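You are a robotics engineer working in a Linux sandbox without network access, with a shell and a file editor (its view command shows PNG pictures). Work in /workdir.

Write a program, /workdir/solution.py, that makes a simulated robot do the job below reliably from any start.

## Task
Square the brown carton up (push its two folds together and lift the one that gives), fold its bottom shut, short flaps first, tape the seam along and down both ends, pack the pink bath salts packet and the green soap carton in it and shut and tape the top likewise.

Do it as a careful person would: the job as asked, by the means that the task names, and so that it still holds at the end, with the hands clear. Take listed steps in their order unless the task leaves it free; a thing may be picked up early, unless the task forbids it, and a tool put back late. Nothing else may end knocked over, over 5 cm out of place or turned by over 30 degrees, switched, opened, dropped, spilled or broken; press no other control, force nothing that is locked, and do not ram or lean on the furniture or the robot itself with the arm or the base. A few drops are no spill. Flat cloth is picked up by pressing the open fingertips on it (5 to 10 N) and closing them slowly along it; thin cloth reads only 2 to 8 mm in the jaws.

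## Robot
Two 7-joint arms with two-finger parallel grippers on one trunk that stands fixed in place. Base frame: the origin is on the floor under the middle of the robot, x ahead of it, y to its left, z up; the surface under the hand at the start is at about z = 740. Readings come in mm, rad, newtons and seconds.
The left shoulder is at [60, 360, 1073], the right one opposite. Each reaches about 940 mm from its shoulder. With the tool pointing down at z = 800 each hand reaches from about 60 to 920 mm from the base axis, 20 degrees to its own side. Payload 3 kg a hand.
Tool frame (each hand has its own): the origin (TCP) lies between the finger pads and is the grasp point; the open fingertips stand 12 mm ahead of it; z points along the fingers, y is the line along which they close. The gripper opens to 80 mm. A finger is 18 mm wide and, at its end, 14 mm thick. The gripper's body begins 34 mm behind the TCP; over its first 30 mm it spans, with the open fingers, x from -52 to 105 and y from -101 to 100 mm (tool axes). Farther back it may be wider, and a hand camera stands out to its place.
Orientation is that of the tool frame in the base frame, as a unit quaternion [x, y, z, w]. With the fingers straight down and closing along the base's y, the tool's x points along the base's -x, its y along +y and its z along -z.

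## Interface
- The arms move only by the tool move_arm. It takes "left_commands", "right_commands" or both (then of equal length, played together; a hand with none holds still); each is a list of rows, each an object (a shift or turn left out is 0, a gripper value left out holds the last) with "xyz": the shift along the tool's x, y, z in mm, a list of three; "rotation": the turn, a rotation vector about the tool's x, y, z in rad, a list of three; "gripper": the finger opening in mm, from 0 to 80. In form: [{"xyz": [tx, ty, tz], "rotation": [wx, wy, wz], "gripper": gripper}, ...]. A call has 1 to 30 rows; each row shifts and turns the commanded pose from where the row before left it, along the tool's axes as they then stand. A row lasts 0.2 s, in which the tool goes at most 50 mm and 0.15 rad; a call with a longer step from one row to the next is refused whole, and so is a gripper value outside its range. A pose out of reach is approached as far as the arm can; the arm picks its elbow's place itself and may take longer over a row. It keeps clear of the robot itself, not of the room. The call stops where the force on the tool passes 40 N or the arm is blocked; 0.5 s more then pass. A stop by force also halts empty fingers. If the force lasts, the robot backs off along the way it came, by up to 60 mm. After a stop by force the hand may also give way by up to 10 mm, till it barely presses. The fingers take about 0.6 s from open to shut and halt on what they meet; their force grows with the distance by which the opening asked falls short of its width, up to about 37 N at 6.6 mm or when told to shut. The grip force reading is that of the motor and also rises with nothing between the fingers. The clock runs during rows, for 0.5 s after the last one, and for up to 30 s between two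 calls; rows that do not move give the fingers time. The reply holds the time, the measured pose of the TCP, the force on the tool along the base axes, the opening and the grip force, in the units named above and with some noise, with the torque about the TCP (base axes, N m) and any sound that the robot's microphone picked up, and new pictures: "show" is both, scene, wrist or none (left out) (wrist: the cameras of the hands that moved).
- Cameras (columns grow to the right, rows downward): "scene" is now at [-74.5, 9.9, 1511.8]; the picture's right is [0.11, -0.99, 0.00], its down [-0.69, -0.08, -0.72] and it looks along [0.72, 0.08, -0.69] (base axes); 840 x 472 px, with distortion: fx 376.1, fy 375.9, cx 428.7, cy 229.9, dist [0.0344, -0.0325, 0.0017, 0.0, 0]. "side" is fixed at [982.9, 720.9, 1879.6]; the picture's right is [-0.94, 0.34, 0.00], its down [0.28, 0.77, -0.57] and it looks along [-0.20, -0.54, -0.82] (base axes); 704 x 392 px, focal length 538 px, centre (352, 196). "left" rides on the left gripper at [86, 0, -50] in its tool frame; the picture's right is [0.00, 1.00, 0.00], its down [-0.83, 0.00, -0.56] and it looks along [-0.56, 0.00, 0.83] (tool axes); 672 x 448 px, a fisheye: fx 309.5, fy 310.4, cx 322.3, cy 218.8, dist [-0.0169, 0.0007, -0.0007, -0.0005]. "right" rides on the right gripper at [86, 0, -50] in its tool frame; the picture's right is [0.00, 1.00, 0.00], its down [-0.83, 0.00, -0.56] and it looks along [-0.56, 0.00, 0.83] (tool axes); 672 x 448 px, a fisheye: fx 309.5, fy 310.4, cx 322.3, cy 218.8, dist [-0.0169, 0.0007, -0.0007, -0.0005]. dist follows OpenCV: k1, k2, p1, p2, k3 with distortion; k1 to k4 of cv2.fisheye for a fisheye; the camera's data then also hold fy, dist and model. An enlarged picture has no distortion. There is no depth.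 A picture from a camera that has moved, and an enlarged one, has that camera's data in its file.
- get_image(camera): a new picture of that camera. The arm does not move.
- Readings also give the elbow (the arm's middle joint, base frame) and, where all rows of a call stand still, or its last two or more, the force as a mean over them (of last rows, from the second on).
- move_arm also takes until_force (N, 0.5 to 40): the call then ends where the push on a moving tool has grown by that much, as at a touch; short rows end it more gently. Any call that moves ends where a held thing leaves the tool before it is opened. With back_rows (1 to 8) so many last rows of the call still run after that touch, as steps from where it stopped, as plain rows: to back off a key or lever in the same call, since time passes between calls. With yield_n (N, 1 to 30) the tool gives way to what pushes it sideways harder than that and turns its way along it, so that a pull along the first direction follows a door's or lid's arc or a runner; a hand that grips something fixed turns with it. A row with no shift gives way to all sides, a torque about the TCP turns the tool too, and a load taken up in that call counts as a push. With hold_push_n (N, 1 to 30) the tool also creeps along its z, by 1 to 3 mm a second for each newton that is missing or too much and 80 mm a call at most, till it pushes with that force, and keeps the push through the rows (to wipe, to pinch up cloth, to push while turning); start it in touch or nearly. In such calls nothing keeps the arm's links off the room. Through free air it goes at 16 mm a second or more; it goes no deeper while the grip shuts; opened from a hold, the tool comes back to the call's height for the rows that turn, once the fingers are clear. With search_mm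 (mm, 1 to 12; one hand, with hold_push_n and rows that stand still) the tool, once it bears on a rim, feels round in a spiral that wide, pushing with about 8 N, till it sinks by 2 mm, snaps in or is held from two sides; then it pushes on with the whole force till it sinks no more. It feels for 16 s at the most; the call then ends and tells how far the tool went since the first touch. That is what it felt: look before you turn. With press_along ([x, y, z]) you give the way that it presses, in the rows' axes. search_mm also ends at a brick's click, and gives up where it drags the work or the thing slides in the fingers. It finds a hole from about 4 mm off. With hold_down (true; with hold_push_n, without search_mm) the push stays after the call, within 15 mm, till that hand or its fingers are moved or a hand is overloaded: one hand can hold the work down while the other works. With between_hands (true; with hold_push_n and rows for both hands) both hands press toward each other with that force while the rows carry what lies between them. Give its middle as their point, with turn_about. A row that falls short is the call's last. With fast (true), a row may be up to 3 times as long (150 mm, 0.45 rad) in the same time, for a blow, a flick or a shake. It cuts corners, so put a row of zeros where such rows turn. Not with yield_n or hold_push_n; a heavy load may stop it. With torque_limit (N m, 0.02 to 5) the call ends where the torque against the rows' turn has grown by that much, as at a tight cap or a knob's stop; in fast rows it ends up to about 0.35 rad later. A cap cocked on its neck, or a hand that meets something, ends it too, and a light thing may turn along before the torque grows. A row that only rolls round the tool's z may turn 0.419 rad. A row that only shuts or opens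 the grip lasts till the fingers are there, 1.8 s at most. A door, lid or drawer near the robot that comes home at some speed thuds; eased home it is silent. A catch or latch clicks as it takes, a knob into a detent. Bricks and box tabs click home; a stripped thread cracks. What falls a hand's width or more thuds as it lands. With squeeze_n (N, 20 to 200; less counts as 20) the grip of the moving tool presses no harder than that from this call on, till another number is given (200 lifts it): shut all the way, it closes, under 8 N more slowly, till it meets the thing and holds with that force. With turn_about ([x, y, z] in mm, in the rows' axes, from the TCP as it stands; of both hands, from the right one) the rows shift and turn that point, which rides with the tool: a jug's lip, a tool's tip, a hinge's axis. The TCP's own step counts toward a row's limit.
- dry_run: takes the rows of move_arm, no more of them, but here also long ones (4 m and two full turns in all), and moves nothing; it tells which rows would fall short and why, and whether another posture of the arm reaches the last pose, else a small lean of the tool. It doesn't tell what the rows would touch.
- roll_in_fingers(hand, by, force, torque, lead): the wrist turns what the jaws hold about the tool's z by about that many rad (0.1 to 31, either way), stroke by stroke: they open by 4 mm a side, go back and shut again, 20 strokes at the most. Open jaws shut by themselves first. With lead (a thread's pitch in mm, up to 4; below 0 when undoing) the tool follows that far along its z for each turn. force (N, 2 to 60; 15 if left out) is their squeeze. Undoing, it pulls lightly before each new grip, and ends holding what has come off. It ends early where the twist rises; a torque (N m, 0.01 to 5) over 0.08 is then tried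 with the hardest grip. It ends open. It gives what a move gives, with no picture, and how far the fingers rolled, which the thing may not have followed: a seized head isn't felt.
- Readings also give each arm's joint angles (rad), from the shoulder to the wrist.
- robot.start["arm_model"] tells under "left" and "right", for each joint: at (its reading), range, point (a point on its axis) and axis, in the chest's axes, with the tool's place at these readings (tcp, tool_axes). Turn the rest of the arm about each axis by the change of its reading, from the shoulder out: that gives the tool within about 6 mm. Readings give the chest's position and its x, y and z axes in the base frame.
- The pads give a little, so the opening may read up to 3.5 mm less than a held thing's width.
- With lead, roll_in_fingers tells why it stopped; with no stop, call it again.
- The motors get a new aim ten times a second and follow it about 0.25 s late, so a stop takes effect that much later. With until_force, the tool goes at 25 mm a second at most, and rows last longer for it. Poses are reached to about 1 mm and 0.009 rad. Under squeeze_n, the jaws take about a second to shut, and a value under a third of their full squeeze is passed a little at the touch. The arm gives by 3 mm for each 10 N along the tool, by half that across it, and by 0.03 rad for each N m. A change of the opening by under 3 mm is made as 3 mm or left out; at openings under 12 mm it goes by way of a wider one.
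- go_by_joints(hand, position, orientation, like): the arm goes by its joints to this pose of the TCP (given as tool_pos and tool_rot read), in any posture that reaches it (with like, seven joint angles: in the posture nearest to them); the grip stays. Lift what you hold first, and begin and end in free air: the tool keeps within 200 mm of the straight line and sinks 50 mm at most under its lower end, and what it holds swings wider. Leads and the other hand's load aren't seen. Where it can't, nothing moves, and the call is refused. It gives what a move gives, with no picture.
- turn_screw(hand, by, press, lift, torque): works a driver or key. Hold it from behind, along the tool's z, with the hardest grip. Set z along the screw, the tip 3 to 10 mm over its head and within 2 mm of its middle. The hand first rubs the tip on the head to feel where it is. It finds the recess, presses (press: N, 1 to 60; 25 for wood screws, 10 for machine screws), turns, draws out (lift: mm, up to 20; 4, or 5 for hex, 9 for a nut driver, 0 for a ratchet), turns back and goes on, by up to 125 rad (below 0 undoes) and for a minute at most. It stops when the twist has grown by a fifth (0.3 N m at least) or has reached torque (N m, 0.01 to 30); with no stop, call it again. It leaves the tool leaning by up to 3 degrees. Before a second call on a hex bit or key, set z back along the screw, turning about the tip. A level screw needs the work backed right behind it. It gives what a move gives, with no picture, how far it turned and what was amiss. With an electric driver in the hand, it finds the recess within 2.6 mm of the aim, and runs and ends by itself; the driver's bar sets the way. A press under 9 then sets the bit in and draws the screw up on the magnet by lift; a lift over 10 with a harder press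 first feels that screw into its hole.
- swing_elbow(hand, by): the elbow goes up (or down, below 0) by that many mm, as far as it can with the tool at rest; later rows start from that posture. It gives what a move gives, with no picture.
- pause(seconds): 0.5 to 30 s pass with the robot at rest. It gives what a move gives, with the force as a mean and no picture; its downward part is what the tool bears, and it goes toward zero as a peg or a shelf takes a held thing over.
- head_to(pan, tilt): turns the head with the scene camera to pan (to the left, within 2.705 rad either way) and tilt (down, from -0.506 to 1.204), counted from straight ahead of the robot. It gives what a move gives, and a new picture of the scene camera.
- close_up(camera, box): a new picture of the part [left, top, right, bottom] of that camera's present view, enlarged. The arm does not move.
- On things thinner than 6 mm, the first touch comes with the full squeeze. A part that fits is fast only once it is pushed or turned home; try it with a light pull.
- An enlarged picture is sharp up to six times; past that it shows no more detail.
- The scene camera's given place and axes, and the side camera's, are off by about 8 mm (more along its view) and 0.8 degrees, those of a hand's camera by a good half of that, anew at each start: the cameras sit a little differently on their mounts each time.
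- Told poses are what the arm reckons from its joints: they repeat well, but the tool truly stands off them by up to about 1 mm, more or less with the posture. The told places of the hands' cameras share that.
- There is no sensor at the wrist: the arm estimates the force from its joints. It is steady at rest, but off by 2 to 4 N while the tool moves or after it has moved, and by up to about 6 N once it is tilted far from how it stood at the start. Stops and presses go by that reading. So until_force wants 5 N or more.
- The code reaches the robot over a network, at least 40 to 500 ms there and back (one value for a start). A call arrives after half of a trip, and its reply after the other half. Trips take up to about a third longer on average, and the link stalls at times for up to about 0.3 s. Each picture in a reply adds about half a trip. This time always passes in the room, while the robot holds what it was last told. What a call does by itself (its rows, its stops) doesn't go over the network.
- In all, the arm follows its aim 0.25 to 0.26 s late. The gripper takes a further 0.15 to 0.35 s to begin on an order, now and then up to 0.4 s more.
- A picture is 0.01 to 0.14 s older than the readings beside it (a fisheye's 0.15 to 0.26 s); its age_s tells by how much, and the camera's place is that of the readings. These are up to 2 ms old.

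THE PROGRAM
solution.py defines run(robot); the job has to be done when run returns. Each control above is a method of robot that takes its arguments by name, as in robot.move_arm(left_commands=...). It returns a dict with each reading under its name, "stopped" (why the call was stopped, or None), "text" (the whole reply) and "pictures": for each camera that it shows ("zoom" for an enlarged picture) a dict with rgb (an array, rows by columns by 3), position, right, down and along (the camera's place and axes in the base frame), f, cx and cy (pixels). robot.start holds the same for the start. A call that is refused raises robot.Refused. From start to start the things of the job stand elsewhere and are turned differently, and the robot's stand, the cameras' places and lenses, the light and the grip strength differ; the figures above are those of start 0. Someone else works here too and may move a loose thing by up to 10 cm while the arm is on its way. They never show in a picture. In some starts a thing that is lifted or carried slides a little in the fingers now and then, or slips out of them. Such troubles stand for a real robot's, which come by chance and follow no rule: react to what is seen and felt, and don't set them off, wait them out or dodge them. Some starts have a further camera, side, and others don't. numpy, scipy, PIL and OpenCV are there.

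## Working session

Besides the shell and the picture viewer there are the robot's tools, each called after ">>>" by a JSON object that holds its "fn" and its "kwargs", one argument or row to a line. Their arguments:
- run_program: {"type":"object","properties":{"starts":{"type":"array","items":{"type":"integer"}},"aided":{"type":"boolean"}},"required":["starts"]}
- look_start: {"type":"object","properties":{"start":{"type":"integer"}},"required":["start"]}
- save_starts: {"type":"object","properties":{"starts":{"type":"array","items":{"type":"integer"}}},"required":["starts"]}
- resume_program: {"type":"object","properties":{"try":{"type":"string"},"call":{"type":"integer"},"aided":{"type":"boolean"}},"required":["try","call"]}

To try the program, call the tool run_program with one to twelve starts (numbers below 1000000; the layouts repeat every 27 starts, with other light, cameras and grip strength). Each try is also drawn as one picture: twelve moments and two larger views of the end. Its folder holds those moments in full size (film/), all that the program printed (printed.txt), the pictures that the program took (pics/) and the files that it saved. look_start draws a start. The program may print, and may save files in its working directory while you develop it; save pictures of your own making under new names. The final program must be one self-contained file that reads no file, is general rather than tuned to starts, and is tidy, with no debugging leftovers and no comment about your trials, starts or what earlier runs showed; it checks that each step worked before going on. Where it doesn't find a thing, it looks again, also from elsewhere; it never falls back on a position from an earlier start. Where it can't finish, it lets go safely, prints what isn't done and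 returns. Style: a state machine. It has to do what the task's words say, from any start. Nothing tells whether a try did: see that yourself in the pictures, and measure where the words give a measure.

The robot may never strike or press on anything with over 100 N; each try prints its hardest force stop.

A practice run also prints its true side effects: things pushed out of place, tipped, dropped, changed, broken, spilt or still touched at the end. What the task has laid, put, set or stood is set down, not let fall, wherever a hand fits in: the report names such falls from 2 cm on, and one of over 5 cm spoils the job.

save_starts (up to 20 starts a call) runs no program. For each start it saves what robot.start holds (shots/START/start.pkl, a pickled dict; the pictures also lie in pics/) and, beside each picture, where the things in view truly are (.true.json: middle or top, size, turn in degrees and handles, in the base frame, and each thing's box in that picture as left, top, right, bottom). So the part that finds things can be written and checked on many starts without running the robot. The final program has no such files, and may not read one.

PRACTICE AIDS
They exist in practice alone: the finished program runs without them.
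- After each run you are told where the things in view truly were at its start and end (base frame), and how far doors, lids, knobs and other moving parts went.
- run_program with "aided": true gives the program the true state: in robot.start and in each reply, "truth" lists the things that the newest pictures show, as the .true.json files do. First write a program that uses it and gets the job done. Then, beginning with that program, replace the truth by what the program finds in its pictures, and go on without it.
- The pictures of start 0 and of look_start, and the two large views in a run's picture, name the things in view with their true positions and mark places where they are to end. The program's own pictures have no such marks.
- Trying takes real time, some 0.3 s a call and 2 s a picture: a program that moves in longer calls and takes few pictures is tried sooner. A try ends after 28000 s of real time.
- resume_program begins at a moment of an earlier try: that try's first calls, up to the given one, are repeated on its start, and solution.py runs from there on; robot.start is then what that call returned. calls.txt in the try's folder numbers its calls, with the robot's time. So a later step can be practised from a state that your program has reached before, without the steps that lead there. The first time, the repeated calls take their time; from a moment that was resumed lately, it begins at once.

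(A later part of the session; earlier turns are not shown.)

```bash
cd /workdir/dev; cat p3_sight.py; echo ------; cat truth_sight.py; echo ------; cat dbg.py; echo -----; cat vt.py; echo ----; cat /tmp/c2.py; echo ----; cat /tmp/c4.py
```

```text
class Sight:
    """Finds things with the head camera, which is first put right by looking at the hands."""

    # Black parts of a hand, in the tool's frame: its camera's housing and a finger pad at full opening.
    HOUSING = block(*[(-11.6, 11.6)] * 3) @ rot(Y, -34).T + vec(93.3, 0, -66.1)
    PAD = rounded((-9.2, 9.2), (39.2, 48.0), (-5.6, 11.9), 1.5)

    def __init__(self, arms):
        self.arms = arms
        self.head = self.white = None
        self.error = np.zeros(6)

    def turn_head(self, pan):
        picture = self.arms.call('head_to', pan=pan, tilt=0.8)['pictures']['scene']
        self.head = {k: picture[k] for k in ('position', 'right', 'down', 'along', 'f', 'cx', 'cy')}
        self.head['rgb'] = np.zeros_like(picture['rgb'])
        if self.white is None:
            spots = block(np.arange(600, 820, 10), np.arange(-500, 300, 10), (TABLE,))
            columns, rows = View(picture, 1).project([spots])[0].astype(int).T
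            colours = picture['rgb'][rows, columns]
            order = np.argsort(colours[:, 2])
            self.white = np.median(colours[order[len(order) * 6 // 10:len(order) * 9 // 10]], axis=0)

    def view(self, points, margin):
        """An enlarged picture that holds these points, with a margin in mm."""
        head = View(self.head, 1)
        pixels = head.project([points])[0]
        margin = margin * self.head['f'] / np.linalg.norm(points.mean(axis=0) - self.head['position'])
        low, high = pixels.min(axis=0) - margin, pixels.max(axis=0) + margin
        half = np.maximum((high - low) / 2, (70, 40))
        half = np.maximum(half, half[::-1] * (1.2, 0.4))
        box = np.clip([(low + high) / 2 - half, (low + high) / 2 + half], 0, (head.width, head.height))
        reply = self.arms.call('close_up', camera='scene', box=[int(v) for v in box.ravel()])
        return View(reply['pictures']['zoom'], self.white, self.error)

    def overview(self):
        return self.view(block((430, 1000), (-800, 560), (TABLE,)), 30)

    def marks(self):
        """The black parts of both hands that face the head, as the hands now stand."""
        marks = []
        for hand in HANDS:
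            place, axes = self.arms.pose(hand)
            marks += [self.HOUSING @ axes.T + place, self.PAD * (1, np.sign(axes[0, 1]), 1) @ axes.T + place]
        return marks

    def calibrate(self, shots):
        """Fits how the head camera sits on its mount, from (view, marks) pairs."""
        inks = [view.ink('black') for view, _ in shots]

        def drawn(error):
            return [view.project(marks, error) for view, marks in shots]

        reach = 110
        scores = sum(cv2.matchTemplate(np.pad(ink * 2 - 1, reach, constant_values=-1).astype(np.float32),
                                       draw(parts, ink.shape).astype(np.float32), cv2.TM_CCORR)
                     for ink, parts in zip(inks, drawn(np.zeros(6))))
        down, right = np.array(np.unravel_index(np.argmax(scores), scores.shape)) - reach
        picture = shots[0][0].picture
        turn = np.degrees(down * picture['right'] - right * picture['down']) / picture['f']
        error, quality = fit(drawn, [view for view, _ in shots], inks, (0, 0, 0, *turn), (8, 8, 8, 1, 1, 1))
        if quality < 0.6:
            raise Trouble('the hands were not recognised in the pictures')
        self.error = error

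    @staticmethod
    def refine(view, ink, thing, **spreads):
        """Fits a thing's place, and further fields given with their uncertainty. Returns it and the match."""
        spreads = {'x': 10, 'y': 10, 'yaw': 6, **spreads}
        sizes = [np.size(getattr(thing, name)) for name in spreads]

        def built(numbers):
            values = np.split(numbers, np.cumsum(sizes)[:-1])
            return replace(thing, **{name: tuple(v) if len(v) > 1 else v[0] for name, v in zip(spreads, values)})

        numbers, quality = fit(lambda n: [view.project(built(n).parts())], [view], [ink],
                               np.hstack([getattr(thing, name) for name in spreads]),
                               np.repeat(list(spreads.values()), sizes))
        return built(numbers), quality

    def match_carton(self, view, expected):
        ink = view.ink('carton')
        corners = (30, 50, 70, 90, 110) if expected.lie == 'lying' else (90,)
        carton = search(view, ink, [replace(expected, yaw=expected.yaw + turn, corner=corner)
                                    for turn in range(-24, 25, 6) for corner in corners], 130)
        carton = search(view, ink, [replace(carton, yaw=carton.yaw + turn) for turn in (-3, 0, 3)], 15)
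        if carton.lie == 'flat':
            return self.refine(view, ink, carton)
        if carton.lie == 'lying':
            return self.refine(view, ink, carton, corner=10)
        carton, _ = self.refine(view, ink, carton, corner=2, long=10, short=10)
        votes = view.votes(ink, 0.5)
        per_degree = (view.picture['f'] / 2000) ** 2 * 2
        for pair in ('long', 'short'):
            for i in (0, 1):
                def bent(angle):
                    return replace(carton, **{pair: tuple(angle if k == i else a for k, a in enumerate(getattr(carton, pair)))})

                likely = getattr(expected, pair)[i]
                carton = bent(max((likely, *range(-40, 91, 5)), key=lambda angle: (
                    (view.cover(bent(angle).parts(), 0.5) * votes).sum() - per_degree * abs(angle - likely))))
        return self.refine(view, ink, carton, corner=2, long=5, short=5)

    def match_gun(self, view, expected):
        ink = view.ink('gun')
        gun = search(view, ink, [replace(expected, yaw=expected.yaw + turn) for turn in range(-30, 31, 6)], 130)
        return self.refine(view, ink, gun)

    def match_packet(self, view, name, expected):
        ink = view.ink(name)
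        ink = cv2.morphologyEx(ink, cv2.MORPH_CLOSE, np.ones((7, 7)))       # over the white print
        packet = search(view, ink, [replace(expected, yaw=expected.yaw + turn) for turn in range(-90, 90, 10)], 130)
        return self.refine(view, ink, packet)
------


class Sight:
    """dev stand-in: true state"""
    def __init__(s,arms): s.arms=arms
    def snap(s,cam='scene'):
        r=s.arms.call('get_image',camera=cam); return r
    def survey(s):
        s.arms.call('head_to',pan=-0.12,tilt=0.80)
        for x,y,z,g in ((560,-110,850,130),(700,-110,850,70),(640,-110,950,110)):
            goal={h:(vec(x,y,z)-inw*g,pitched(inw,20)) for h,inw in(('left',-Y),('right',Y))}
            s.arms.swing(FROM_SIDE,**goal,rest=2,opening=80)
            keep('fingers',None,s.zoom(vec(x,y,z),150))
        s.arms.park()
        r=s.arms.call('close_up',camera='scene',box=[120,60,760,420]); r2=s.snap(); r['pictures'].update(r2['pictures']); keep('survey',None,r)
        for nm,rad in(('brown carton',220),('red tape gun',150),('pink bath salts packet',110),('green soap carton',110)):
            t=TRUTH[nm]; r=s.zoom(vec(*t['centre'])+(heading(t['yaw'])*75 if nm[0]=='b' else 0),rad); N[1]-=1; keep(nm.split()[0],None,r)
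        t=TRUTH['brown carton']; c=vec(*t['centre'])+heading(t['yaw'])*75
        pk={n:s.packet(n,None,None,False) for n in PACKETS}
        g=TRUTH['red tape gun']; g=Gun(*g['centre'][:2],g['yaw'])
        return Carton(c[0],c[1],t['yaw']),pk,g,Room(*ROOM(t['centre']))
    def carton(s,e):
        r=s.zoom(e.at(z=830 if e.lie!='flat' else 740),200); r2=s.snap(); r['pictures'].update(r2['pictures']); keep('carton',e,r)
        c=true_carton(e); log('look',fmt(c),'off %.0f'%e.apart(c)); return c
    def zoom(s,P,rad):
        cam=CAM['scene']; M=np.array([cam['right'],cam['down'],cam['along']]); c=M@(P-cam['position']); u,v=cam['cx']+cam['f']*c[0]/c[2],cam['cy']+cam['f']*c[1]/c[2]; r=rad*cam['f']/c[2]
        return s.arms.call('close_up',camera='scene',box=[int(u-r*1.3),int(v-r),int(u+r*1.3),int(v+r)])
    def packet(s,name,e,hand=None,look=True):
        if look: keep('packet',e,s.snap(hand or 'scene'))
        t=next(t for n,t in TRUTH.items() if n.startswith(name)); return Packet(*t['centre'][:2],t['yaw'],PACKETS[name])
    def gun(s,e,hand=None):
        keep('gun',e,s.snap(hand or 'scene')); g=TRUTH['red tape gun']; return Gun(*g['centre'][:2],g['yaw'])
    def gun_in_hand(s,e):
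        p,R=s.arms.pose('right'); r=s.zoom(p+R@e[0],170); r['pictures'].update(s.snap('right')['pictures']); keep('held',e,r); return e
def ROOM(c):
    L={(662,-4):(555,980,550),(629,-193):(400,830,480),(705,-175):(530,1000,470),(704,-72):(520,920,550)}
    return L.get((int(c[0]),int(c[1])),(c[0]-150,c[0]+230,420))
------


# ---- dev hooks
import pickle,base64,time
np.set_printoptions(precision=1,suppress=True,linewidth=200)
TRUTH={}; CAM={}; N=[0,0]; KEPT=[]; ARMS=[None]
def log(*a): print('  ',*a)
def f0(v): return ','.join('%.0f'%x for x in v)
def fmt(c):
    s='%.0f,%.0f y%.1f'%(c.x,c.y,c.yaw)
    return s+(' %s c%.0f L%s S%s'%(c.lie,c.corner,f0(c.long),f0(c.short)) if isinstance(c,Carton) else '')
def true_carton(e):
    T={n[13:]:t for n,t in TRUTH.items() if n.startswith('brown carton')}
    new=lambda n:n in T and T[n]['n']==N[1]
    if not new(''): return e
    t=T['']; c=vec(*t['centre']); yaw=e.yaw+wrap(t['yaw']-e.yaw,180)
    corner=next((T[n]['now'] if n!='back wall' else 180-T[n]['now'] for n in('left wall','right wall','back wall') if new(n)),90)
    if e.lie=='flat': c=c+heading(t['yaw'])*75; return replace(e,x=c[0],y=c[1],yaw=t['yaw'])
    if e.lie=='lying': return replace(e,x=c[0],y=c[1],yaw=yaw,corner=corner)
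    o=next(n for n in('back wall','left wall','right wall','inside') if new(n)); w=heading(yaw+90)
    w=w*np.sign((vec(*T[o].get('centre',T[o].get('top')))-c)@w)
    ex=heading(t['yaw']); c=c+w*76.75+ex*75*cos(corner); r=replace(e,x=c[0],y=c[1],yaw=yaw,corner=corner)
    L,S=list(e.long),list(e.short)
    for n in('front','back','left','right'):
        k=n+(' bottom flap' if e.lie=='down' else ' top flap')
        if new(k):
            d=vec(*T[k]['centre'])-r.at()
            if n in('front','back'): L[int(d@r.across>0)]=T[k]['now']
            else: S[int(d@r.along>0)]=T[k]['now']
    return replace(r,long=tuple(L),short=tuple(S))
def keep(kind,e,r):
    pics={k:dict(p,rgb=cv2.imencode('.png',np.ascontiguousarray(p['rgb']))[1].tobytes()) for k,p in r['pictures'].items()}
    d=dict(kind=kind,e=(type(e).__name__,vars(e)) if hasattr(e,'x') else e,pics=pics,truth={n:t for n,t in TRUTH.items() if t['n']==N[1]},readings={k:v for k,v in ARMS[0].readings.items() if k not in('pictures','truth','text')})
    if isinstance(e,Carton): d['true']=vars(true_carton(e))
    pickle.dump(d,open('look_%03d.pkl'%N[0],'wb'))
def note(r):
    if r.get('pictures'):
        N[1]+=1
        for k,p in r['pictures'].items(): CAM[k]=p
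        for t in (r.get('truth') or [])*('zoom' not in r['pictures']): TRUTH[t['name']]=dict(t,n=N[1])
_call=Arms.call
VERBOSE=set(); STATE=['']
def call(self,control,**a):
    r=_call(self,control,**a); N[0]+=1; note(r)
    if control=='go_by_joints': log('rejoint',a['hand'],self.readings['time'])
    if control=='move_arm':
        big=max(np.linalg.norm(self.force(h)) for h in HANDS)
        if STATE[0] in VERBOSE or big>22 or r['stopped']:
            log('#%d'%N[0],*[f"{h[0].upper()}{f0(self.pose(h)[0])} F{f0(self.force(h))} o{self.opening(h):.0f}" for h in HANDS if h+'_commands' in a])
        for l in r['text'].split('\n'):
            if 'out of reach' in l or 'sound' in l.lower() or 'clear of' in l: log('#%d'%N[0],l[:170])
    return r
Arms.call=call
def dev_run(robot,resume=None,stop=None):
    if resume:
        d=pickle.loads(base64.b64decode(resume)); robot.start.update({k:v for k,v in d['start'].items() if k not in robot.start})
    job=Job(robot); ARMS[0]=job.arms; note(robot.start); state='survey'
    ld=lambda v:globals()[v[1]](**v[2]) if isinstance(v,tuple) and len(v)==3 and isinstance(v[0],str) and v[0]=='@' else {k:ld(x) for k,x in v.items()} if isinstance(v,dict) else v
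    sv=lambda v:('@',type(v).__name__,vars(v)) if hasattr(v,'__dataclass_fields__') else {k:sv(x) for k,x in v.items()} if isinstance(v,dict) else v
    if resume:
        vars(job).update(ld(d['job'])); vars(job.sight).update(ld(d['sight'])); state=d['state']; N[0]=d['n']; CAM.update(d['cam']); TRUTH.update({n:dict(t,n=-1) for n,t in d['truth'].items()})
        job.arms.call('pause',seconds=0.5)
    def wrapstate(name):
        fn=getattr(job,name)
        def w():
            STATE[0]=name
            if name==stop: return None
            print('%s #%d t%.0f'%(name,N[0],job.arms.readings['time']),end='\n' if name in VERBOSE else '')
            pickle.dump(dict(state=name,n=N[0],job=sv({k:v for k,v in vars(job).items() if k not in('arms','sight') and not callable(v)}),sight=sv({k:v for k,v in vars(job.sight).items() if k!='arms'}),
                start={k:robot.start[k] for k in('arm_model','chest position','chest axes')},cam={k:{a:b for a,b in p.items() if a!='rgb'} for k,p in CAM.items()},truth=TRUTH),open('state_%03d.pkl'%N[0],'wb'))
            try: return fn()
            finally: print(' ',end='')
        setattr(job,name,w)
    for n in 'survey clear_space place_flat square stand_up fold_short turn_ahead fold_long take_gun tape return_gun turn_over open_long turn_across open_short pack check_tape flip_gun recover'.split():
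        if hasattr(job,n): wrapstate(n)
    try: job.run(state)
    except Trouble as t: import traceback; print(''.join(l for l in traceback.format_exc().split('\n') if 'line' in l)[-300:]); print('TROUBLE',t,'#%d'%N[0],job.arms.joints('left'),job.arms.joints('right'))
TRACE=set()
_call2=Arms.call
def call2(self,control,**a):
    r=_call2(self,control,**a)
    if control=='move_arm' and STATE[0] in TRACE:
        q=_call2(self,'get_image',camera='scene'); t=TRUTH['brown carton inside']; t2=TRUTH['brown carton']; log('      box',t['top'],t['yaw'],t2['centre'],t['n']==N[1])
    return r
Arms.call=call2
-----
# offline vision helpers
import pickle,glob,json,numpy as np,cv2,os
G={}; 
for f in ('p1_base.py','p2_things.py','p3a_fit.py','p3_sight.py'):
    if os.path.exists('/workdir/dev/'+f): exec(open('/workdir/dev/'+f).read(),G)
globals().update({k:v for k,v in G.items() if not k.startswith('__')})
np.set_printoptions(precision=2,suppress=True,linewidth=200)
def load(f):
    d=pickle.load(open(f,'rb'))
    for p in d['pics'].values(): p['rgb']=cv2.imdecode(np.frombuffer(p['rgb'],np.uint8),1)
    d['file']=f; return d
def looks(run): return [load(f) for f in sorted(glob.glob(f'/workdir/runs/{run}/look_*.pkl'))]
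def pose(d,h): return vec(*d['readings'][h+'_tool_pos']),Rotation.from_quat(d['readings'][h+'_tool_rot']).as_matrix()
def overlay(view,parts,label='',ink=None):
    im=np.ascontiguousarray(view.picture['rgb'][...,::-1]) if ink is None else cv2.cvtColor((ink*255).astype(np.uint8),8)
    o=Outline(parts,np.zeros(im.shape[:2],np.float32),view.clutter,3)
    for p in o.points(parts)[o.seen]: cv2.circle(im,tuple(int(round(v*8)) for v in p),4,(255,255,0),-1,cv2.LINE_AA,3)
    cv2.putText(im,label,(3,im.shape[0]-8),0,0.8,(0,0,255),2); return im
def sheet(ims,out,cols,w):
    ims=[cv2.resize(i,(w,int(i.shape[0]*w/i.shape[1])),interpolation=cv2.INTER_AREA) for i in ims]; rows=[]
    for i in range(0,len(ims),cols):
        r=ims[i:i+cols]; h=max(x.shape[0] for x in r); rows.append(np.hstack([np.pad(x,((0,h-x.shape[0]),(0,0),(0,0))) for x in r]+[np.zeros((h,w,3),np.uint8)]*(cols-len(r))))
    cv2.imwrite(out,np.vstack(rows))
----
import sys,time; sys.path.insert(0,'/workdir/dev')
from vt import *
class A: pass
def setup(run):
    L=looks(run); a=A(); S=Sight(a); sv=next(d for d in L if d['kind']=='survey')
    a.call=lambda *x,**k:{'pictures':sv['pics']}; S.turn_head(0); shots=[]
    for d in L:
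        if d['kind']=='fingers':
            a.pose=lambda h:pose(d,h); shots.append((View(d['pics']['zoom'],S.white),S.marks()))
    t=time.time(); S.calibrate(shots); print(run,S.white,S.error,'%.1fs'%(time.time()-t)); return S,L,sv
def F(c): return '%.1f %.1f y%.1f'%(c.x,c.y,c.yaw)+(' %s c%.1f L%s S%s'%(c.lie,c.corner,np.round(c.long),np.round(c.short)) if isinstance(c,Carton) else '')
if __name__=='__main__':
  ims=[]
  for run in sys.argv[1:]:
    S,L,sv=setup(run); T=pickle.load(open(sorted(glob.glob(f'/workdir/runs/{run}/state_*.pkl'))[1],'rb'))['truth']
    W=View(sv['pics']['zoom'],S.white,S.error); t=T['brown carton']; c=vec(*t['centre'])+heading(t['yaw'])*75; g=T['red tape gun']
    known=W.cover(Carton(c[0],c[1],t['yaw']).parts()+Gun(*g['centre'][:2],g['yaw']).parts())
    back=cv2.dilate(((W.ink('carton')>0.4)&(cv2.dilate(known,np.ones((11,11)))==0)).astype(np.float32),np.ones((2,2)))
    for d in L:
        if 'zoom' not in d['pics'] or d['kind'] in('fingers','survey','held'): continue
        v=View(d['pics']['zoom'],S.white,S.error); v.clutter=v.taken_over(W,back); t0=time.time()
        if d['kind']=='brown': t=T['brown carton']; c=vec(*t['centre'])+heading(t['yaw'])*75; true=Carton(c[0],c[1],t['yaw']); r,q=S.match_carton(v,replace(true,x=true.x+30,y=true.y-20,yaw=true.yaw+10))
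        elif d['kind']=='red': t=T['red tape gun']; true=Gun(*t['centre'][:2],t['yaw']); r,q=S.match_gun(v,replace(true,x=true.x+30,yaw=true.yaw+10))
        elif d['kind'] in PACKETS: t=next(t for n,t in T.items() if n.startswith(d['kind'])); true=Packet(*t['centre'][:2],t['yaw'],PACKETS[d['kind']]); r,q=S.match_packet(v,d['kind'],replace(true,x=true.x+30,yaw=true.yaw+13))
        else: true=Carton(**d['true']); r,q=S.match_carton(v,Carton(**d['e'][1]))
        print(d['file'][-7:-4],d['kind'][:5],'d %.1f %.1f %.1f'%(r.x-true.x,r.y-true.y,wrap(r.yaw-true.yaw,180)),'q%.2f'%q,F(r).split(' ',3)[-1] if isinstance(r,Carton) else '','|',F(true).split(' ',4)[-1] if isinstance(r,Carton) else '','%.1fs'%(time.time()-t0))
        ims.append(overlay(v,v.project(r.parts()),d['file'][-7:-4]))
  pickle.dump(ims,open('/tmp/ims.pkl','wb'))
----
import sys; sys.path.insert(0,'/workdir/dev'); sys.path.insert(0,'/tmp')
from c2 import *
runs=sys.argv[1:]; items=[]; g=[]
for k,run in enumerate(runs):
    S,L,sv=setup(run); T=pickle.load(open(sorted(glob.glob(f'/workdir/runs/{run}/state_*.pkl'))[1],'rb'))['truth']; g+=list(S.error)
    for d in L:
        if 'zoom' not in d['pics']: continue
        v=View(d['pics']['zoom'],S.white,S.error)
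        if d['kind']=='fingers': items.append((k,v,v.ink('black'),d))
        if d['kind']=='brown': t=T['brown carton']; c=vec(*t['centre'])+heading(t['yaw'])*75; items.append((k,v,v.ink('carton'),Carton(c[0],c[1],t['yaw']).parts()))
        if d['kind']=='pink': t=next(t for n,t in T.items() if n.startswith('pink')); items.append((k,v,cv2.morphologyEx(v.ink('pink'),cv2.MORPH_CLOSE,np.ones((7,7))),Packet(*t['centre'][:2],t['yaw'],PACKETS['pink']).parts()))
n=len(g)
def drawn(p):
    m=p[n:]; out=[]
    for k,v,ink,d in items:
        if isinstance(d,dict):
            parts=[]
            for h in HANDS:
                pl,ax=pose(d,h); parts+=[(block(*[(-m[2],m[2])]*3)@rot(Y,-34).T+vec(m[0],0,m[1]))@ax.T+pl, rounded((m[3]-9.2,m[3]+9.2),m[4:6],m[6:8],1.5)*(1,np.sign(ax[0,1]),1)@ax.T+pl]
        else: parts=d
        out.append(v.project(parts,p[6*k:6*k+6]))
    return out
p,q=fit(drawn,[i[1] for i in items],[i[2] for i in items],g+[93.3,-66.1,11.6,0,39.2,48,-5.6,11.9],[20,20,20,2,2,2]*len(runs)+[3,3,1,0.01,2,2,2,2],(8,5,3,3,3)); print(p[:n].reshape(-1,6),p[n:],q)
```

```bash
cd /workdir/dev; cat p4_job.py
```

```text
# ---------------------------------------------------------------- the job

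class Job:
    """A state machine: each state does one step, checks it and names the next state."""

    PACKING_TILT = 10       # keeps the hand's camera over the carton's wall

    def __init__(self, robot):
        self.arms = Arms(robot)
        self.sight = Sight(self.arms)
        self.carton = self.room = self.gun = self.gun_home = None
        self.flat_spot = self.across_spot = self.ahead_spot = None
        self.packets = {}       # those still on the table
        self.packed = []
        self.gun_in_hand = None

    def look(self, **expected):
        """Finds the carton anew, which should be as it was but for the changes given."""
        self.carton = self.sight.carton(replace(self.carton, **expected))
        return self.carton

    # ---- getting ready

    def survey(self):
        self.arms.park()
        self.carton, self.packets, self.gun, self.room = self.sight.survey()
        self.gun_home = self.gun
        near, far = self.room.near, self.room.far
        y = max(self.gun.outline()[:, 1].max() + 310, -200)
        self.flat_spot = Thing(max(near + 130, min(self.carton.x, 690, far - 150)), y, ACROSS)
        x = max(near + 100, min(620, far - 160))
        self.across_spot = Thing(x, min(max(y + 75, -125 + 1.3 * (x - 620)), -60), ACROSS)
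        self.ahead_spot = Thing(max(near + 135, min(680, far - 190)), np.clip(y + 75, -130, -70), AHEAD)
        return 'clear_space'

    def clear_space(self):
        """Sets packets that are in the hands' way, or hard to reach, aside."""
        border = max(self.flat_spot.y + 350, self.across_spot.y + 230)
        for name in sorted(self.packets, key=lambda n: self.packets[n].x):
            packet = self.packets[name]
            if packet.outline()[:, 1].min() < border - 5 or self.packing_grasp(name) is None:
                if self.any_grasp(name) is not None:
                    self.set_aside(name, border)
                    return 'clear_space'
        return 'place_flat'

    def grasp(self, name, camera, tilt, lean=0, offset=0):
        """The left hand's pose on a packet, if that is in reach and clear of the other one."""
        packet = self.packets[name]
        opening = min(80, packet.size[1] + 18)
        axes = frame(-Z, packet.along * camera) @ rot(Y, tilt) @ rot(X, lean)
        lowest = TABLE + 4 + (opening / 2 + 14) * sin(abs(lean)) + 9 * sin(tilt)
        tip = lowest if lean else max(lowest, TABLE + packet.size[2] - 16 - 0.25 * max(0, tilt - 10))
        place = packet.at(offset, z=tip - axes[2, 2] * FINGERTIP)
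        parts = [(x, side * (opening / 2 + y), z) for x in (-9, 9) for side in (-1, 1) for y in (0, 14) for z in (0, 12)]
        parts += [(x, y, -34) for x in (-25, 25) for y in range(-100, 101, 20)]
        if any(other.distance(place + np.array(parts) @ axes.T) < 3
               for n, other in self.packets.items() if n != name):
            return None
        model = self.arms.model['left']
        for back in (-15, 0, 80):
            probe = place - axes[:, 2] * max(back, 0) - heading(bearing(place - model.points[0])) * min(back, 0)
            if model.margin(model.solve((probe, axes), FROM_ABOVE['left'])) < 0.2:
                return None
        return place, axes, opening, lean

    def packing_grasp(self, name):
        packet = self.packets[name]
        cameras = sorted((1, -1), key=lambda camera: camera * packet.along[0])
        return next(filter(None, (self.grasp(name, camera, self.PACKING_TILT) for camera in cameras)), None)

    def any_grasp(self, name):
        ways = [(camera, tilt, lean, offset) for camera in (1, -1) for tilt in (0, 10, 25, 40)
                for lean in (0, 9, -9, 17, -17, 24, -24) for offset in (0, 18, -18)
                if 79 * sin(abs(lean)) < self.packets[name].size[2] - 7]
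        ways.sort(key=lambda w: w[1] + 3 * abs(w[2]) + abs(w[3]) + 5 * w[0] * self.packets[name].along[0])
        return next(filter(None, (self.grasp(name, *way) for way in ways)), None)

    def pick(self, name, choose):
        """Takes a packet up in the left hand. Returns its place and axes in the tool's frame."""
        arms = self.arms
        for _ in range(4):
            grasp = choose(name)
            if grasp is None:
                raise Trouble(f'no way to take the {name} packet')
            place, axes, opening, lean = grasp
            over = place - axes[:, 2] * 80
            if np.linalg.norm(arms.pose('left')[0] - over) > 60:
                arms.swing(FROM_ABOVE, left=(over + vec(-30, 0, 90), axes), opening=opening)
            arms.swing(FROM_ABOVE, left=(over, axes), opening=opening, rest=1)
            before, self.packets[name] = self.packets[name], self.sight.packet(name, self.packets[name], 'left')
            if before.apart(self.packets[name]) < 12 and abs(wrap(before.yaw - self.packets[name].yaw, 180)) < 12:
                break
        else:
            raise Trouble(f'the {name} packet is not where it was seen')
        packet = self.packets[name]
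        turn = rot(Z, wrap(packet.yaw - before.yaw, 180))
        place, axes = packet.at() + turn @ (place - before.at()), turn @ axes
        arms.go(left=(place - axes[:, 2] * 35, axes))
        arms.go(left=(place, axes), step=12, until_force=14)
        width = arms.grip('left', 0, squeeze=20)
        if not -8 < width - packet.size[1] < 4 + 35 * sin(abs(lean)):
            raise Trouble(f'the fingers did not close on the {name} packet (opening {width:.0f})')
        arms.go(left=(place - axes[:, 2] * 20, axes), step=10, loaded=True)
        return axes.T @ (packet.at(z=TABLE + packet.size[2] / 2) - place), axes.T @ rot(Z, packet.yaw)

    def carrying(self, held, size, spot, bottom, flip=0):
        """The hand's pose that has a held packet level over a spot, its underside at this height."""
        axes = rot(Z, spot.yaw + flip) @ held[1].T
        return touching(spot.at(z=bottom + size[2] / 2), axes, held[0])

    def set_aside(self, name, border):
        arms, packet = self.arms, self.packets[name]
        others = [p for n, p in self.packets.items() if n != name]
        spots = [replace(packet, x=x, y=y, yaw=0) for x in np.arange(self.room.near + 75, 790, 145)
                 for y in np.arange(border + 40, max(self.room.left - 50, border + 41), 20)]
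        spots = [s for s in spots if all(o.distance(s.outline() + Z) > 35 and o.apart(s) > 120 for o in others)]
        if not spots:
            raise Trouble('no free place for a packet')
        spot = min(spots, key=lambda s: s.apart(packet) + s.y)
        held = self.pick(name, self.any_grasp)
        model = arms.model['left']
        flip = max((0, 180), key=lambda f: min(0.4, model.margin(model.solve(
            self.carrying(held, packet.size, spot, TABLE, f), FROM_ABOVE['left'])))
            + 0.01 * self.carrying(held, packet.size, spot, TABLE, f)[1][:, 0] @ arms.pose('left')[1][:, 0])
        place, axes = arms.pose('left')
        arms.go(left=(place + vec(-15, 8, 45), axes), step=20)
        arms.swing(FROM_ABOVE, left=self.carrying(held, packet.size, spot, TABLE + 60, flip), step=30)
        arms.go(left=self.carrying(held, packet.size, spot, TABLE + 1.5, flip), step=12, rest=1)
        arms.grip('left', min(80, packet.size[1] + 18))
        arms.raise_hands(110, 'left')
        self.packets[name] = self.sight.packet(name, spot, 'left')

    def place_flat(self):
        """Slides the flat carton, under the right hand's fingertips, to where both hands have room."""
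        arms, spot = self.arms, self.flat_spot
        arms.park('left')
        flat = self.look()
        if flat.apart(spot) < 15 and abs(wrap(flat.yaw - spot.yaw)) < 6:
            return 'square'

        def on(sheet, z):
            return sheet.at(35, z=z + FINGERTIP), frame(-Z, -sheet.across)

        arms.swing(FROM_ABOVE, right=on(flat, TABLE + 120), opening=80)
        arms.go(right=on(flat, TABLE + 25))
        arms.go(right=on(flat, TABLE + 7), step=6, rest=1)
        arms.go(right=on(spot, TABLE + 7), step=15, turn=0.07, rest=1, loaded=True)
        arms.raise_hands(120, 'right')
        arms.park('right')
        self.carton = replace(flat, x=spot.x, y=spot.y, yaw=spot.yaw)
        return 'place_flat'

    # ---- squaring

    def square(self):
        """Pushes the two folds together and lifts the right one, then bends the tube past square."""
        arms, flat = self.arms, self.carton
        along, across = flat.along, flat.across
        fold = flat.at(-(LENGTH + WIDTH) / 2)
        left_part, right_part = vec(-9, 0, 9), vec(-9, 0, 4)

        def opening_up(angle, lift, push):
            tilt = min(bearing(vec(LENGTH + WIDTH * cos(angle), WIDTH * sin(angle))) + lift, 27)
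            lean = rot(across, -tilt)
            height = 0.5 + 3 * cos(tilt) + 15 * sin(tilt)
            wall = 0 if angle < 15 else np.clip(((height - 4) * cos(angle) - 4) / sin(angle), -4, 2)
            other = fold + Z * 4 + rot(across, -lift) @ (along * (LENGTH + WIDTH * cos(angle)) + Z * WIDTH * sin(angle))
            return {'left': touching(fold + along * (wall + push / 2) + Z * height, lean @ frame(-Z, -along), left_part),
                    'right': touching(other + lean @ along * (3 * sin(angle) - push / 2),
                                      lean @ frame(-Z, along), right_part)}

        def bending(angle):
            left, right = opening_up(90, 1, 0).values()
            rise = along * (LENGTH * (1 - cos(angle)) + 4) + Z * LENGTH * sin(angle)
            return {'left': touching(left[0] + left[1] @ left_part + rise, rot(across, -min(angle, 20)) @ left[1], left_part),
                    'right': touching(right[0] + right[1] @ right_part, rot(across, 0.7 * angle) @ right[1], right_part)}

        def beside(gap, height=0):
            left, right = opening_up(2, -0.8, -2 * gap).values()
            return {'left': shifted(left, Z * height), 'right': (vec(*right[0][:2], TABLE + 13 + height), right[1])}

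        arms.swing(FROM_ABOVE, **beside(12, 150), opening=50)
        arms.go(**beside(12, 20))
        arms.go(**beside(12), step=8, rest=1)
        arms.go(**beside(-6), step=4, rest=2)
        for stage in ((2, 4, 8), (2, 5, 8), (8, 4, 8)):
            arms.go(**opening_up(*stage), step=8, turn=0.04, rest=2, loaded=True)
        arms.follow([opening_up(*stage) for stage in ((20, 2, 4), (40, 1, 2), (60, 1, 0), (80, 1, 0))],
                    step=8, turn=0.04, rest=1, loaded=True)
        arms.follow([bending(a) for a in (5, 15, 25, 35, 45, 54)], step=10, turn=0.05, rest=2, loaded=True)
        arms.follow([bending(a) for a in (45, 30, 15, 5, 1)], step=10, turn=0.05, rest=1, loaded=True)
        left, right = arms.pose('left'), arms.pose('right')
        arms.go(left=[shifted(left, -along * 35 + Z * 15), shifted(left, -along * 90 + Z * 230)],
                right=[shifted(right, along * 45 + Z * 20), shifted(right, along * 90 + Z * 130)], step=25)
        arms.park()
        middle = flat.at(-WIDTH / 2 + 15)
        if abs(self.look(x=middle[0], y=middle[1], lie='lying').corner - 90) > 12:
            raise Trouble('the carton did not stay square')
        return 'stand_up'

    def stand_up(self):
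        """Takes the tube by its end walls and stands it on its top flaps."""
        arms, tube, spot = self.arms, self.carton, self.across_spot
        toward_bottom, over_middle = 12, 45

        def holding(point, yaw, roll, gap):
            along = heading(yaw)
            return {h: touching(point - inward * (END + gap), rot(-along, roll) @ frame(inward, Z), vec(0, 0, FINGERTIP))
                    for h, inward in (('left', along), ('right', -along))}

        start = tube.at(0, -toward_bottom, TABLE + SIDE + over_middle)
        goal = spot.at(0, over_middle, TABLE + FLAP + HEIGHT / 2 + toward_bottom + 2)
        arms.swing(FROM_SIDE, **holding(start + Z * 170, tube.yaw, -20, 80), opening=30)
        arms.go(**holding(start, tube.yaw, -20, 30))
        arms.go(**holding(start, tube.yaw, -20, -4), step=6, rest=2)
        arms.follow([holding(start + (goal - start) * f + Z * 60, tube.yaw + wrap(spot.yaw - tube.yaw) * f, -20 + 90 * f, -4)
                     for f in (0, 0.25, 0.5, 0.75, 1)], step=20, loaded=True)
        arms.go(**holding(goal, spot.yaw, 70, -3), step=10, rest=1, loaded=True)
        arms.go(**holding(goal, spot.yaw, 70, 30), step=8, loaded=True)
        arms.go(**holding(goal + Z * 200, spot.yaw, 0, 90))
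        arms.park()
        self.carton = Carton(spot.x, spot.y, spot.yaw, 'down')
        return 'fold_short'

    # ---- flaps

    def fold_short(self):
        """Bends both short flaps far into the carton, so that they stay about level."""
        arms, box = self.arms, self.look()

        def at(inside, height):
            poses = {}
            for hand, inward in (('left', box.along), ('right', -box.along)):
                axes = frame(inward * cos(78) - Z * sin(78), -box.across)
                point = box.at(0, -12, box.crease + height) + inward * (inside - LENGTH / 2)
                poses[hand] = touching(point, axes, vec(0, 40 * np.sign(axes[:, 1] @ inward), FINGERTIP))
            return poses

        outside = -35 + FLAP * sin(min(*box.short, 0))
        arms.swing(FROM_ABOVE, **at(outside, 130), opening=80)
        arms.go(**at(outside, 46))
        arms.follow([at(*p) for p in ((10, 42), (22, 25), (28, 8), (28, -5), (27, -20), (22, -28), (16, -33), (11, -35))],
                    step=7, rest=8)
        arms.follow([at(*p) for p in ((27, -20), (29, 0), (29, 40))], step=12, loaded=True)
        arms.go(**at(10, 140))
        arms.park()
        if min(self.look(short=(85, 85)).short) < 65:
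            raise Trouble('a short flap did not stay folded')
        return 'turn_ahead'

    def steer(self, inward, reach, angle, flap, spot):
        """Slides and turns the carton to a spot by one flap, pinched in the right hand."""
        arms, box = self.arms, self.carton
        hinge = np.cross(Z, inward)
        tilt = rot(hinge, angle)
        point = box.at(z=box.crease) - inward * reach + tilt @ Z * (flap - 13)
        spin = wrap(spot.yaw - box.yaw)

        def along_the_way(f, axes):
            turn = rot(Z, spin * f)
            return box.at() + (spot.at() - box.at()) * f + turn @ (point - box.at()), turn @ axes

        model = arms.model['right']
        axes = max((tilt @ frame(-Z, hinge * side) for side in (1, -1)), key=lambda axes: min(
            model.margin(model.solve(along_the_way(f, axes), FROM_ABOVE['right'])) for f in (0, 0.5, 1)))
        arms.swing(FROM_ABOVE, right=(point - axes[:, 2] * 50 + Z * 60, axes), opening=45)
        arms.go(right=[(point - axes[:, 2] * 50, axes), (point, axes)], step=15)
        if not 1 < arms.grip('right', 0, squeeze=20) < 8:
            raise Trouble('the fingers did not close on the flap')
        arms.go(right=[along_the_way(f, axes) for f in np.linspace(0, 1, 9)[1:]], step=12, turn=0.08, rest=1, loaded=True)
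        arms.grip('right', 45)
        place, axes = arms.pose('right')
        arms.go(right=[(place - axes[:, 2] * 50, axes), (place - axes[:, 2] * 50 + Z * 60, axes)])
        arms.park()
        self.carton = replace(box, x=spot.x, y=spot.y, yaw=spot.yaw)

    def turn_ahead(self):
        box = self.carton
        self.steer(box.across, (WIDTH + BOARD) / 2, box.long[0], FLAP, self.ahead_spot)
        return 'fold_long'

    def fold_long(self):
        """Folds both long flaps down on the short ones. They spring about halfway back."""
        arms, box = self.arms, self.look()
        tips = np.array([(-9, 0, 9), (-6, 0, 12), (6, 0, 12)], float)

        def at(angle, gap=0):
            poses = {}
            for hand, inward in (('left', -box.across), ('right', box.across)):
                axes = pitched(inward, 30)
                outward, up = Z * sin(angle) - inward * cos(angle), inward * sin(angle) + Z * cos(angle)
                height = tips @ axes.T @ outward
                weight = np.exp((height.min() - height) / 1.5)
                contact = weight @ tips @ axes.T / weight.sum()
                crease = box.at(z=box.crease + 1) - inward * WIDTH / 2
                poses[hand] = crease + up * (45 - contact @ up) + outward * (BOARD + gap - height.min()), axes
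            return poses

        start = min(*box.long, 30)
        arms.swing(FROM_SIDE, **{h: shifted(p, Z * 110) for h, p in at(start, 50).items()}, opening=40)
        arms.go(**at(start, 25))
        arms.follow([at(a) for a in (*np.arange(start, 88, 15), 91)], step=8, rest=1)
        arms.follow([at(70), at(50), at(30), at(30, 40)], step=15, loaded=True)
        arms.raise_hands(110, *HANDS)
        arms.park()
        if min(self.look(long=(47, 47)).long) < 30:
            raise Trouble('a long flap did not stay folded')
        return 'take_gun'

    def spread(self, toward, reach, flap, angle):
        """Bends two opposite flaps outward, with a hand inside each."""
        arms, box = self.arms, self.carton

        def at(bent, height=0):
            poses = {}
            for hand, inward in (('left', toward), ('right', -toward)):
                point = box.at(z=box.crease + height) - inward * reach + (Z * cos(bent) - inward * sin(bent)) * (flap - 23)
                poses[hand] = touching(point, pitched(inward, 68, camera_up=False), vec(8, 0, 10))
            return poses

        arms.swing(FROM_ABOVE, **at(0, 130), opening=0)
        arms.follow([at(-22, 50), at(-22)], step=20)
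        arms.follow([at(a) for a in (0, angle / 3, 2 * angle / 3, angle)], step=8, rest=1)
        arms.follow([at(angle / 2), at(0), at(0, 130)], step=20, loaded=True)
        arms.park()

    # ---- taping

    def take_gun(self):
        arms = self.arms
        self.gun = self.sight.gun(self.gun)

        def grasp(height):
            place, axes = self.gun.pose
            return place + axes @ GUN_GRASP + Z * height, frame(-Z, -axes[:, 0])

        arms.swing(FROM_ABOVE, right=grasp(130), opening=55, rest=1)
        self.gun = self.sight.gun(self.gun, 'right')
        arms.go(right=grasp(50))
        arms.go(right=grasp(0), step=15, rest=1)
        if not 19 < arms.grip('right', 0) < 25:
            raise Trouble('the fingers did not close on the handle')
        (place, axes), (gun_place, gun_axes) = grasp(0), self.gun.pose
        self.gun_in_hand = axes.T @ (gun_place - place), axes.T @ gun_axes
        arms.go(right=grasp(30), step=8, loaded=True)
        arms.go(right=grasp(170), step=20, loaded=True)
        return 'tape'

    def tape(self):
        """Runs the roller up the far end, along the seam and down the near end, and cuts there."""
        arms, box = self.arms, self.carton
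        wall = END + ROLLER_RADIUS

        def gun(run, height, dip, aside=0):
            """The roller this far from the middle toward the robot and over the lid, the nose dipped."""
            nose, up = box.along * cos(dip) - Z * sin(dip), box.along * sin(dip) + Z * cos(dip)
            origin, axes = self.gun_in_hand
            return touching(box.at(-run, aside, box.lid + height),
                            np.column_stack([nose, up, np.cross(nose, up)]) @ axes.T, origin + axes @ GUN_ROLLER)

        def holding_shut(height):
            return touching(box.at(-25, 0, box.lid + height), pitched(box.along, 76, camera_up=False), vec(6, 0, 12))

        def holding_down(height):
            return touching(box.at(45, 8, box.lid + height), pitched(heading(box.yaw - 75), 50), vec(-7, 0, 11))

        clear = max(40, TABLE + 110 - box.lid)
        arms.swing(FROM_SIDE, right=gun(-110, clear, 90, -220), step=30, turn=0.11, rest=1)
        self.gun_in_hand = self.sight.gun_in_hand(self.gun_in_hand)
        box = self.look()
        arms.swing(FROM_ABOVE, left=holding_shut(130), opening=56)
        arms.go(left=holding_shut(55))
        arms.go(left=holding_shut(-7), step=8, rest=1)
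        arms.go(right=[gun(-wall - 22, clear, 90, -130), gun(-wall - 22, -20, 90), gun(-wall - 18, -52, 90)], step=25, rest=1)
        arms.go(right=gun(-wall + 5, -52, 90), step=5, rest=2)
        arms.go(right=[gun(-wall + 5, 0, 90), gun(-wall + 7, 7.5, 90), gun(-wall + 14, 10.5, 90), gun(-90, 9, 90), gun(-65, 9, 90)],
                step=5, rest=1, loaded=True)
        arms.go(left=[shifted(holding_shut(65), -box.along * 35), shifted(holding_shut(120), box.across * 200 - box.along * 40)])
        arms.go(right=gun(-20, 9.5, 90), step=10, rest=1, loaded=True)
        arms.go(right=[gun(40, 9, 45), gun(85, 7, 5)], step=10, turn=0.1, rest=1, loaded=True)
        box = self.look()
        arms.swing(FROM_ABOVE, left=holding_down(55), opening=40)
        arms.go(left=holding_down(15))
        arms.go(left=holding_down(-4), step=5, rest=1)
        arms.go(right=[gun(*p) for p in ((102, 7, 5), (112, 5, 5), (wall - 2, -2, 5), (wall - 1.5, -10, 5),
                                         (wall - 2.5, -20, 5), (wall - 4, -40, 8), (wall - 5, -68, 15))],
                step=4, rest=1, loaded=True)
        cutting = END + BLADE @ vec(cos(56), sin(56))
        arms.go(right=[gun(wall + 4, -68, 18), gun(wall + 4, -68, 40), gun(cutting + 4, -68, 56)], step=12, turn=0.1, loaded=True)
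        arms.go(right=gun(cutting - 6, -68, 56), step=3, rest=2, loaded=True)
        arms.go(right=gun(cutting + 35, -62, 56), step=12, loaded=True)
        arms.go(left=[holding_down(40), shifted(holding_down(110), box.across * 100 - box.along * 100)])
        arms.park('left')
        arms.go(right=[gun(cutting + 30, 25, 60, -20), gun(40, clear, 75, -220)], step=30)
        return 'return_gun'

    def return_gun(self):
        arms = self.arms
        (place, axes), (origin, held) = self.gun_home.pose, self.gun_in_hand

        def over(height):
            return touching(place + Z * height, axes @ held.T, origin)

        arms.swing(FROM_ABOVE, right=over(190), step=30, turn=0.11)
        arms.go(right=over(30), step=25, rest=1)
        arms.go(right=over(0), step=8, rest=1)
        arms.grip('right', 55)
        self.gun_in_hand, self.gun = None, self.gun_home
        arms.raise_hands(150, 'right')
        arms.park()
        self.look(long=(90, 90), short=(90, 90))
        return 'turn_over' if self.carton.lie == 'down' else None

    # ---- packing

    def turn_over(self):
        """Takes the carton by its long walls and turns it the right way up."""
        arms, box = self.arms, self.carton
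        spot = Thing(max(self.room.near + 130, self.across_spot.x), self.ahead_spot.y, box.yaw)
        below_middle = 20

        def holding(where, z, roll, pitch, gap):
            edge = -6 if roll < -90 else 6      # the tip's edge that it rocks on when pitched
            point = where.at(z=z) + rot(where.across, roll) @ Z * edge
            return {h: touching(point - inward * (SIDE + gap),
                                rot(np.cross(Z, inward), pitch) @ rot(where.across, roll) @ frame(inward, Z),
                                vec(edge, 0, FINGERTIP))
                    for h, inward in (('left', -where.across), ('right', where.across))}

        start = box.crease - HEIGHT / 2 - below_middle
        goal = replace(box, lie='up').crease - HEIGHT / 2 + below_middle + 1
        high = TABLE + 185
        arms.swing(FROM_SIDE, **holding(box, start + 200, -135, 0, 80), opening=70)
        arms.follow([holding(box, start + 120, -180, 0, 50), holding(box, start, -180, 13, 25)])
        arms.go(**holding(box, start, -180, 13, -4.5), step=6, rest=2)
        arms.follow([holding(box, start + 25, -180, 13, -4.5), holding(box, high, -180, 0, -4.5)], step=15, loaded=True)
        arms.follow([holding(Thing(box.x + (spot.x - box.x) * f, box.y + (spot.y - box.y) * f, box.yaw), high, -180 + 180 * f, 0, -4.5)
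                     for f in np.linspace(0, 1, 7)[1:]], step=20, loaded=True)
        arms.follow([holding(spot, goal + 40, 0, 13, -4.5), holding(spot, goal, 0, 13, -4)], step=12, rest=1, loaded=True)
        arms.go(**holding(spot, goal, 0, 13, 25), step=8, loaded=True)
        arms.go(**holding(spot, goal + 220, 0, 30, 90))
        arms.park()
        self.carton = Carton(spot.x, spot.y, spot.yaw, 'up')
        return 'open_long'

    def open_long(self):
        """Spreads the long flaps, to let the hand in."""
        box = self.look()
        self.spread(-box.across, WIDTH / 2, FLAP, 55)
        if max(self.look(long=(-27, -27)).long) > -15:
            raise Trouble('a long flap did not stay spread')
        return 'turn_across'

    def turn_across(self):
        box = self.carton
        self.steer(box.along, (LENGTH + BOARD) / 2, box.short[0], FLAP - BOARD, self.across_spot)
        return 'open_short'

    def open_short(self):
        box = self.look()
        self.spread(box.along, LENGTH / 2, FLAP - BOARD, 28)
        self.look(short=(-12, -12))
        return 'pack'

    def pack(self):
        """Lays the pink packet on the bottom and the green one on it."""
        arms = self.arms
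        if not self.packets:
            return 'fold_short'
        name = next(n for n in PACKETS if n in self.packets)
        self.packets[name] = self.sight.packet(name, self.packets[name])
        size = self.packets[name].size
        held = self.pick(name, self.packing_grasp)
        box = self.look()
        spot = Thing(*box.at(0, 13)[:2], box.yaw + 90)
        flip = min((0, 180), key=lambda f: self.carrying(held, size, spot, TABLE, f)[1][:, 0] @ box.across)
        bottom = TABLE + BOARD + sum(packed[2] for packed in self.packed) + (2 if self.packed else 7)
        above = box.crease + FLAP + 15
        arms.raise_hands(above - TABLE - 20, 'left')
        arms.swing(FROM_ABOVE, left=self.carrying(held, size, spot, above, flip), step=30, rest=1)
        arms.go(left=self.carrying(held, size, spot, bottom + 90, flip), step=20)
        arms.go(left=self.carrying(held, size, spot, bottom, flip), step=8, rest=1, until_force=14)
        arms.grip('left', size[1] + 14)
        self.packed.append(size)
        del self.packets[name]
        arms.go(left=self.carrying(held, size, spot, above, flip), step=20)
        arms.park()
        return 'pack'

    def run(self, state='survey'):
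        failures = {}
        while state:
            try:
                state = getattr(self, state)()
            except Trouble as trouble:
                failures[state] = failures.get(state, 0) + 1
                print(f'{state}: {trouble}')
                if failures[state] > 2 or state not in ('clear_space', 'take_gun', 'pack'):
                    raise
                self.recover()

    def recover(self):
        arms = self.arms
        for hand in HANDS:
            place, axes = arms.pose(hand)
            if place[2] < 1050:
                arms.grip(hand, max(70, arms.opening(hand)))
                arms.go(**{hand: [(place - axes[:, 2] * 40, axes), (vec(*(place - axes[:, 2] * 40)[:2], 1050), axes)]}, step=25)
        arms.park()
        self.packets = {name: self.sight.packet(name, packet) for name, packet in self.packets.items()}
```

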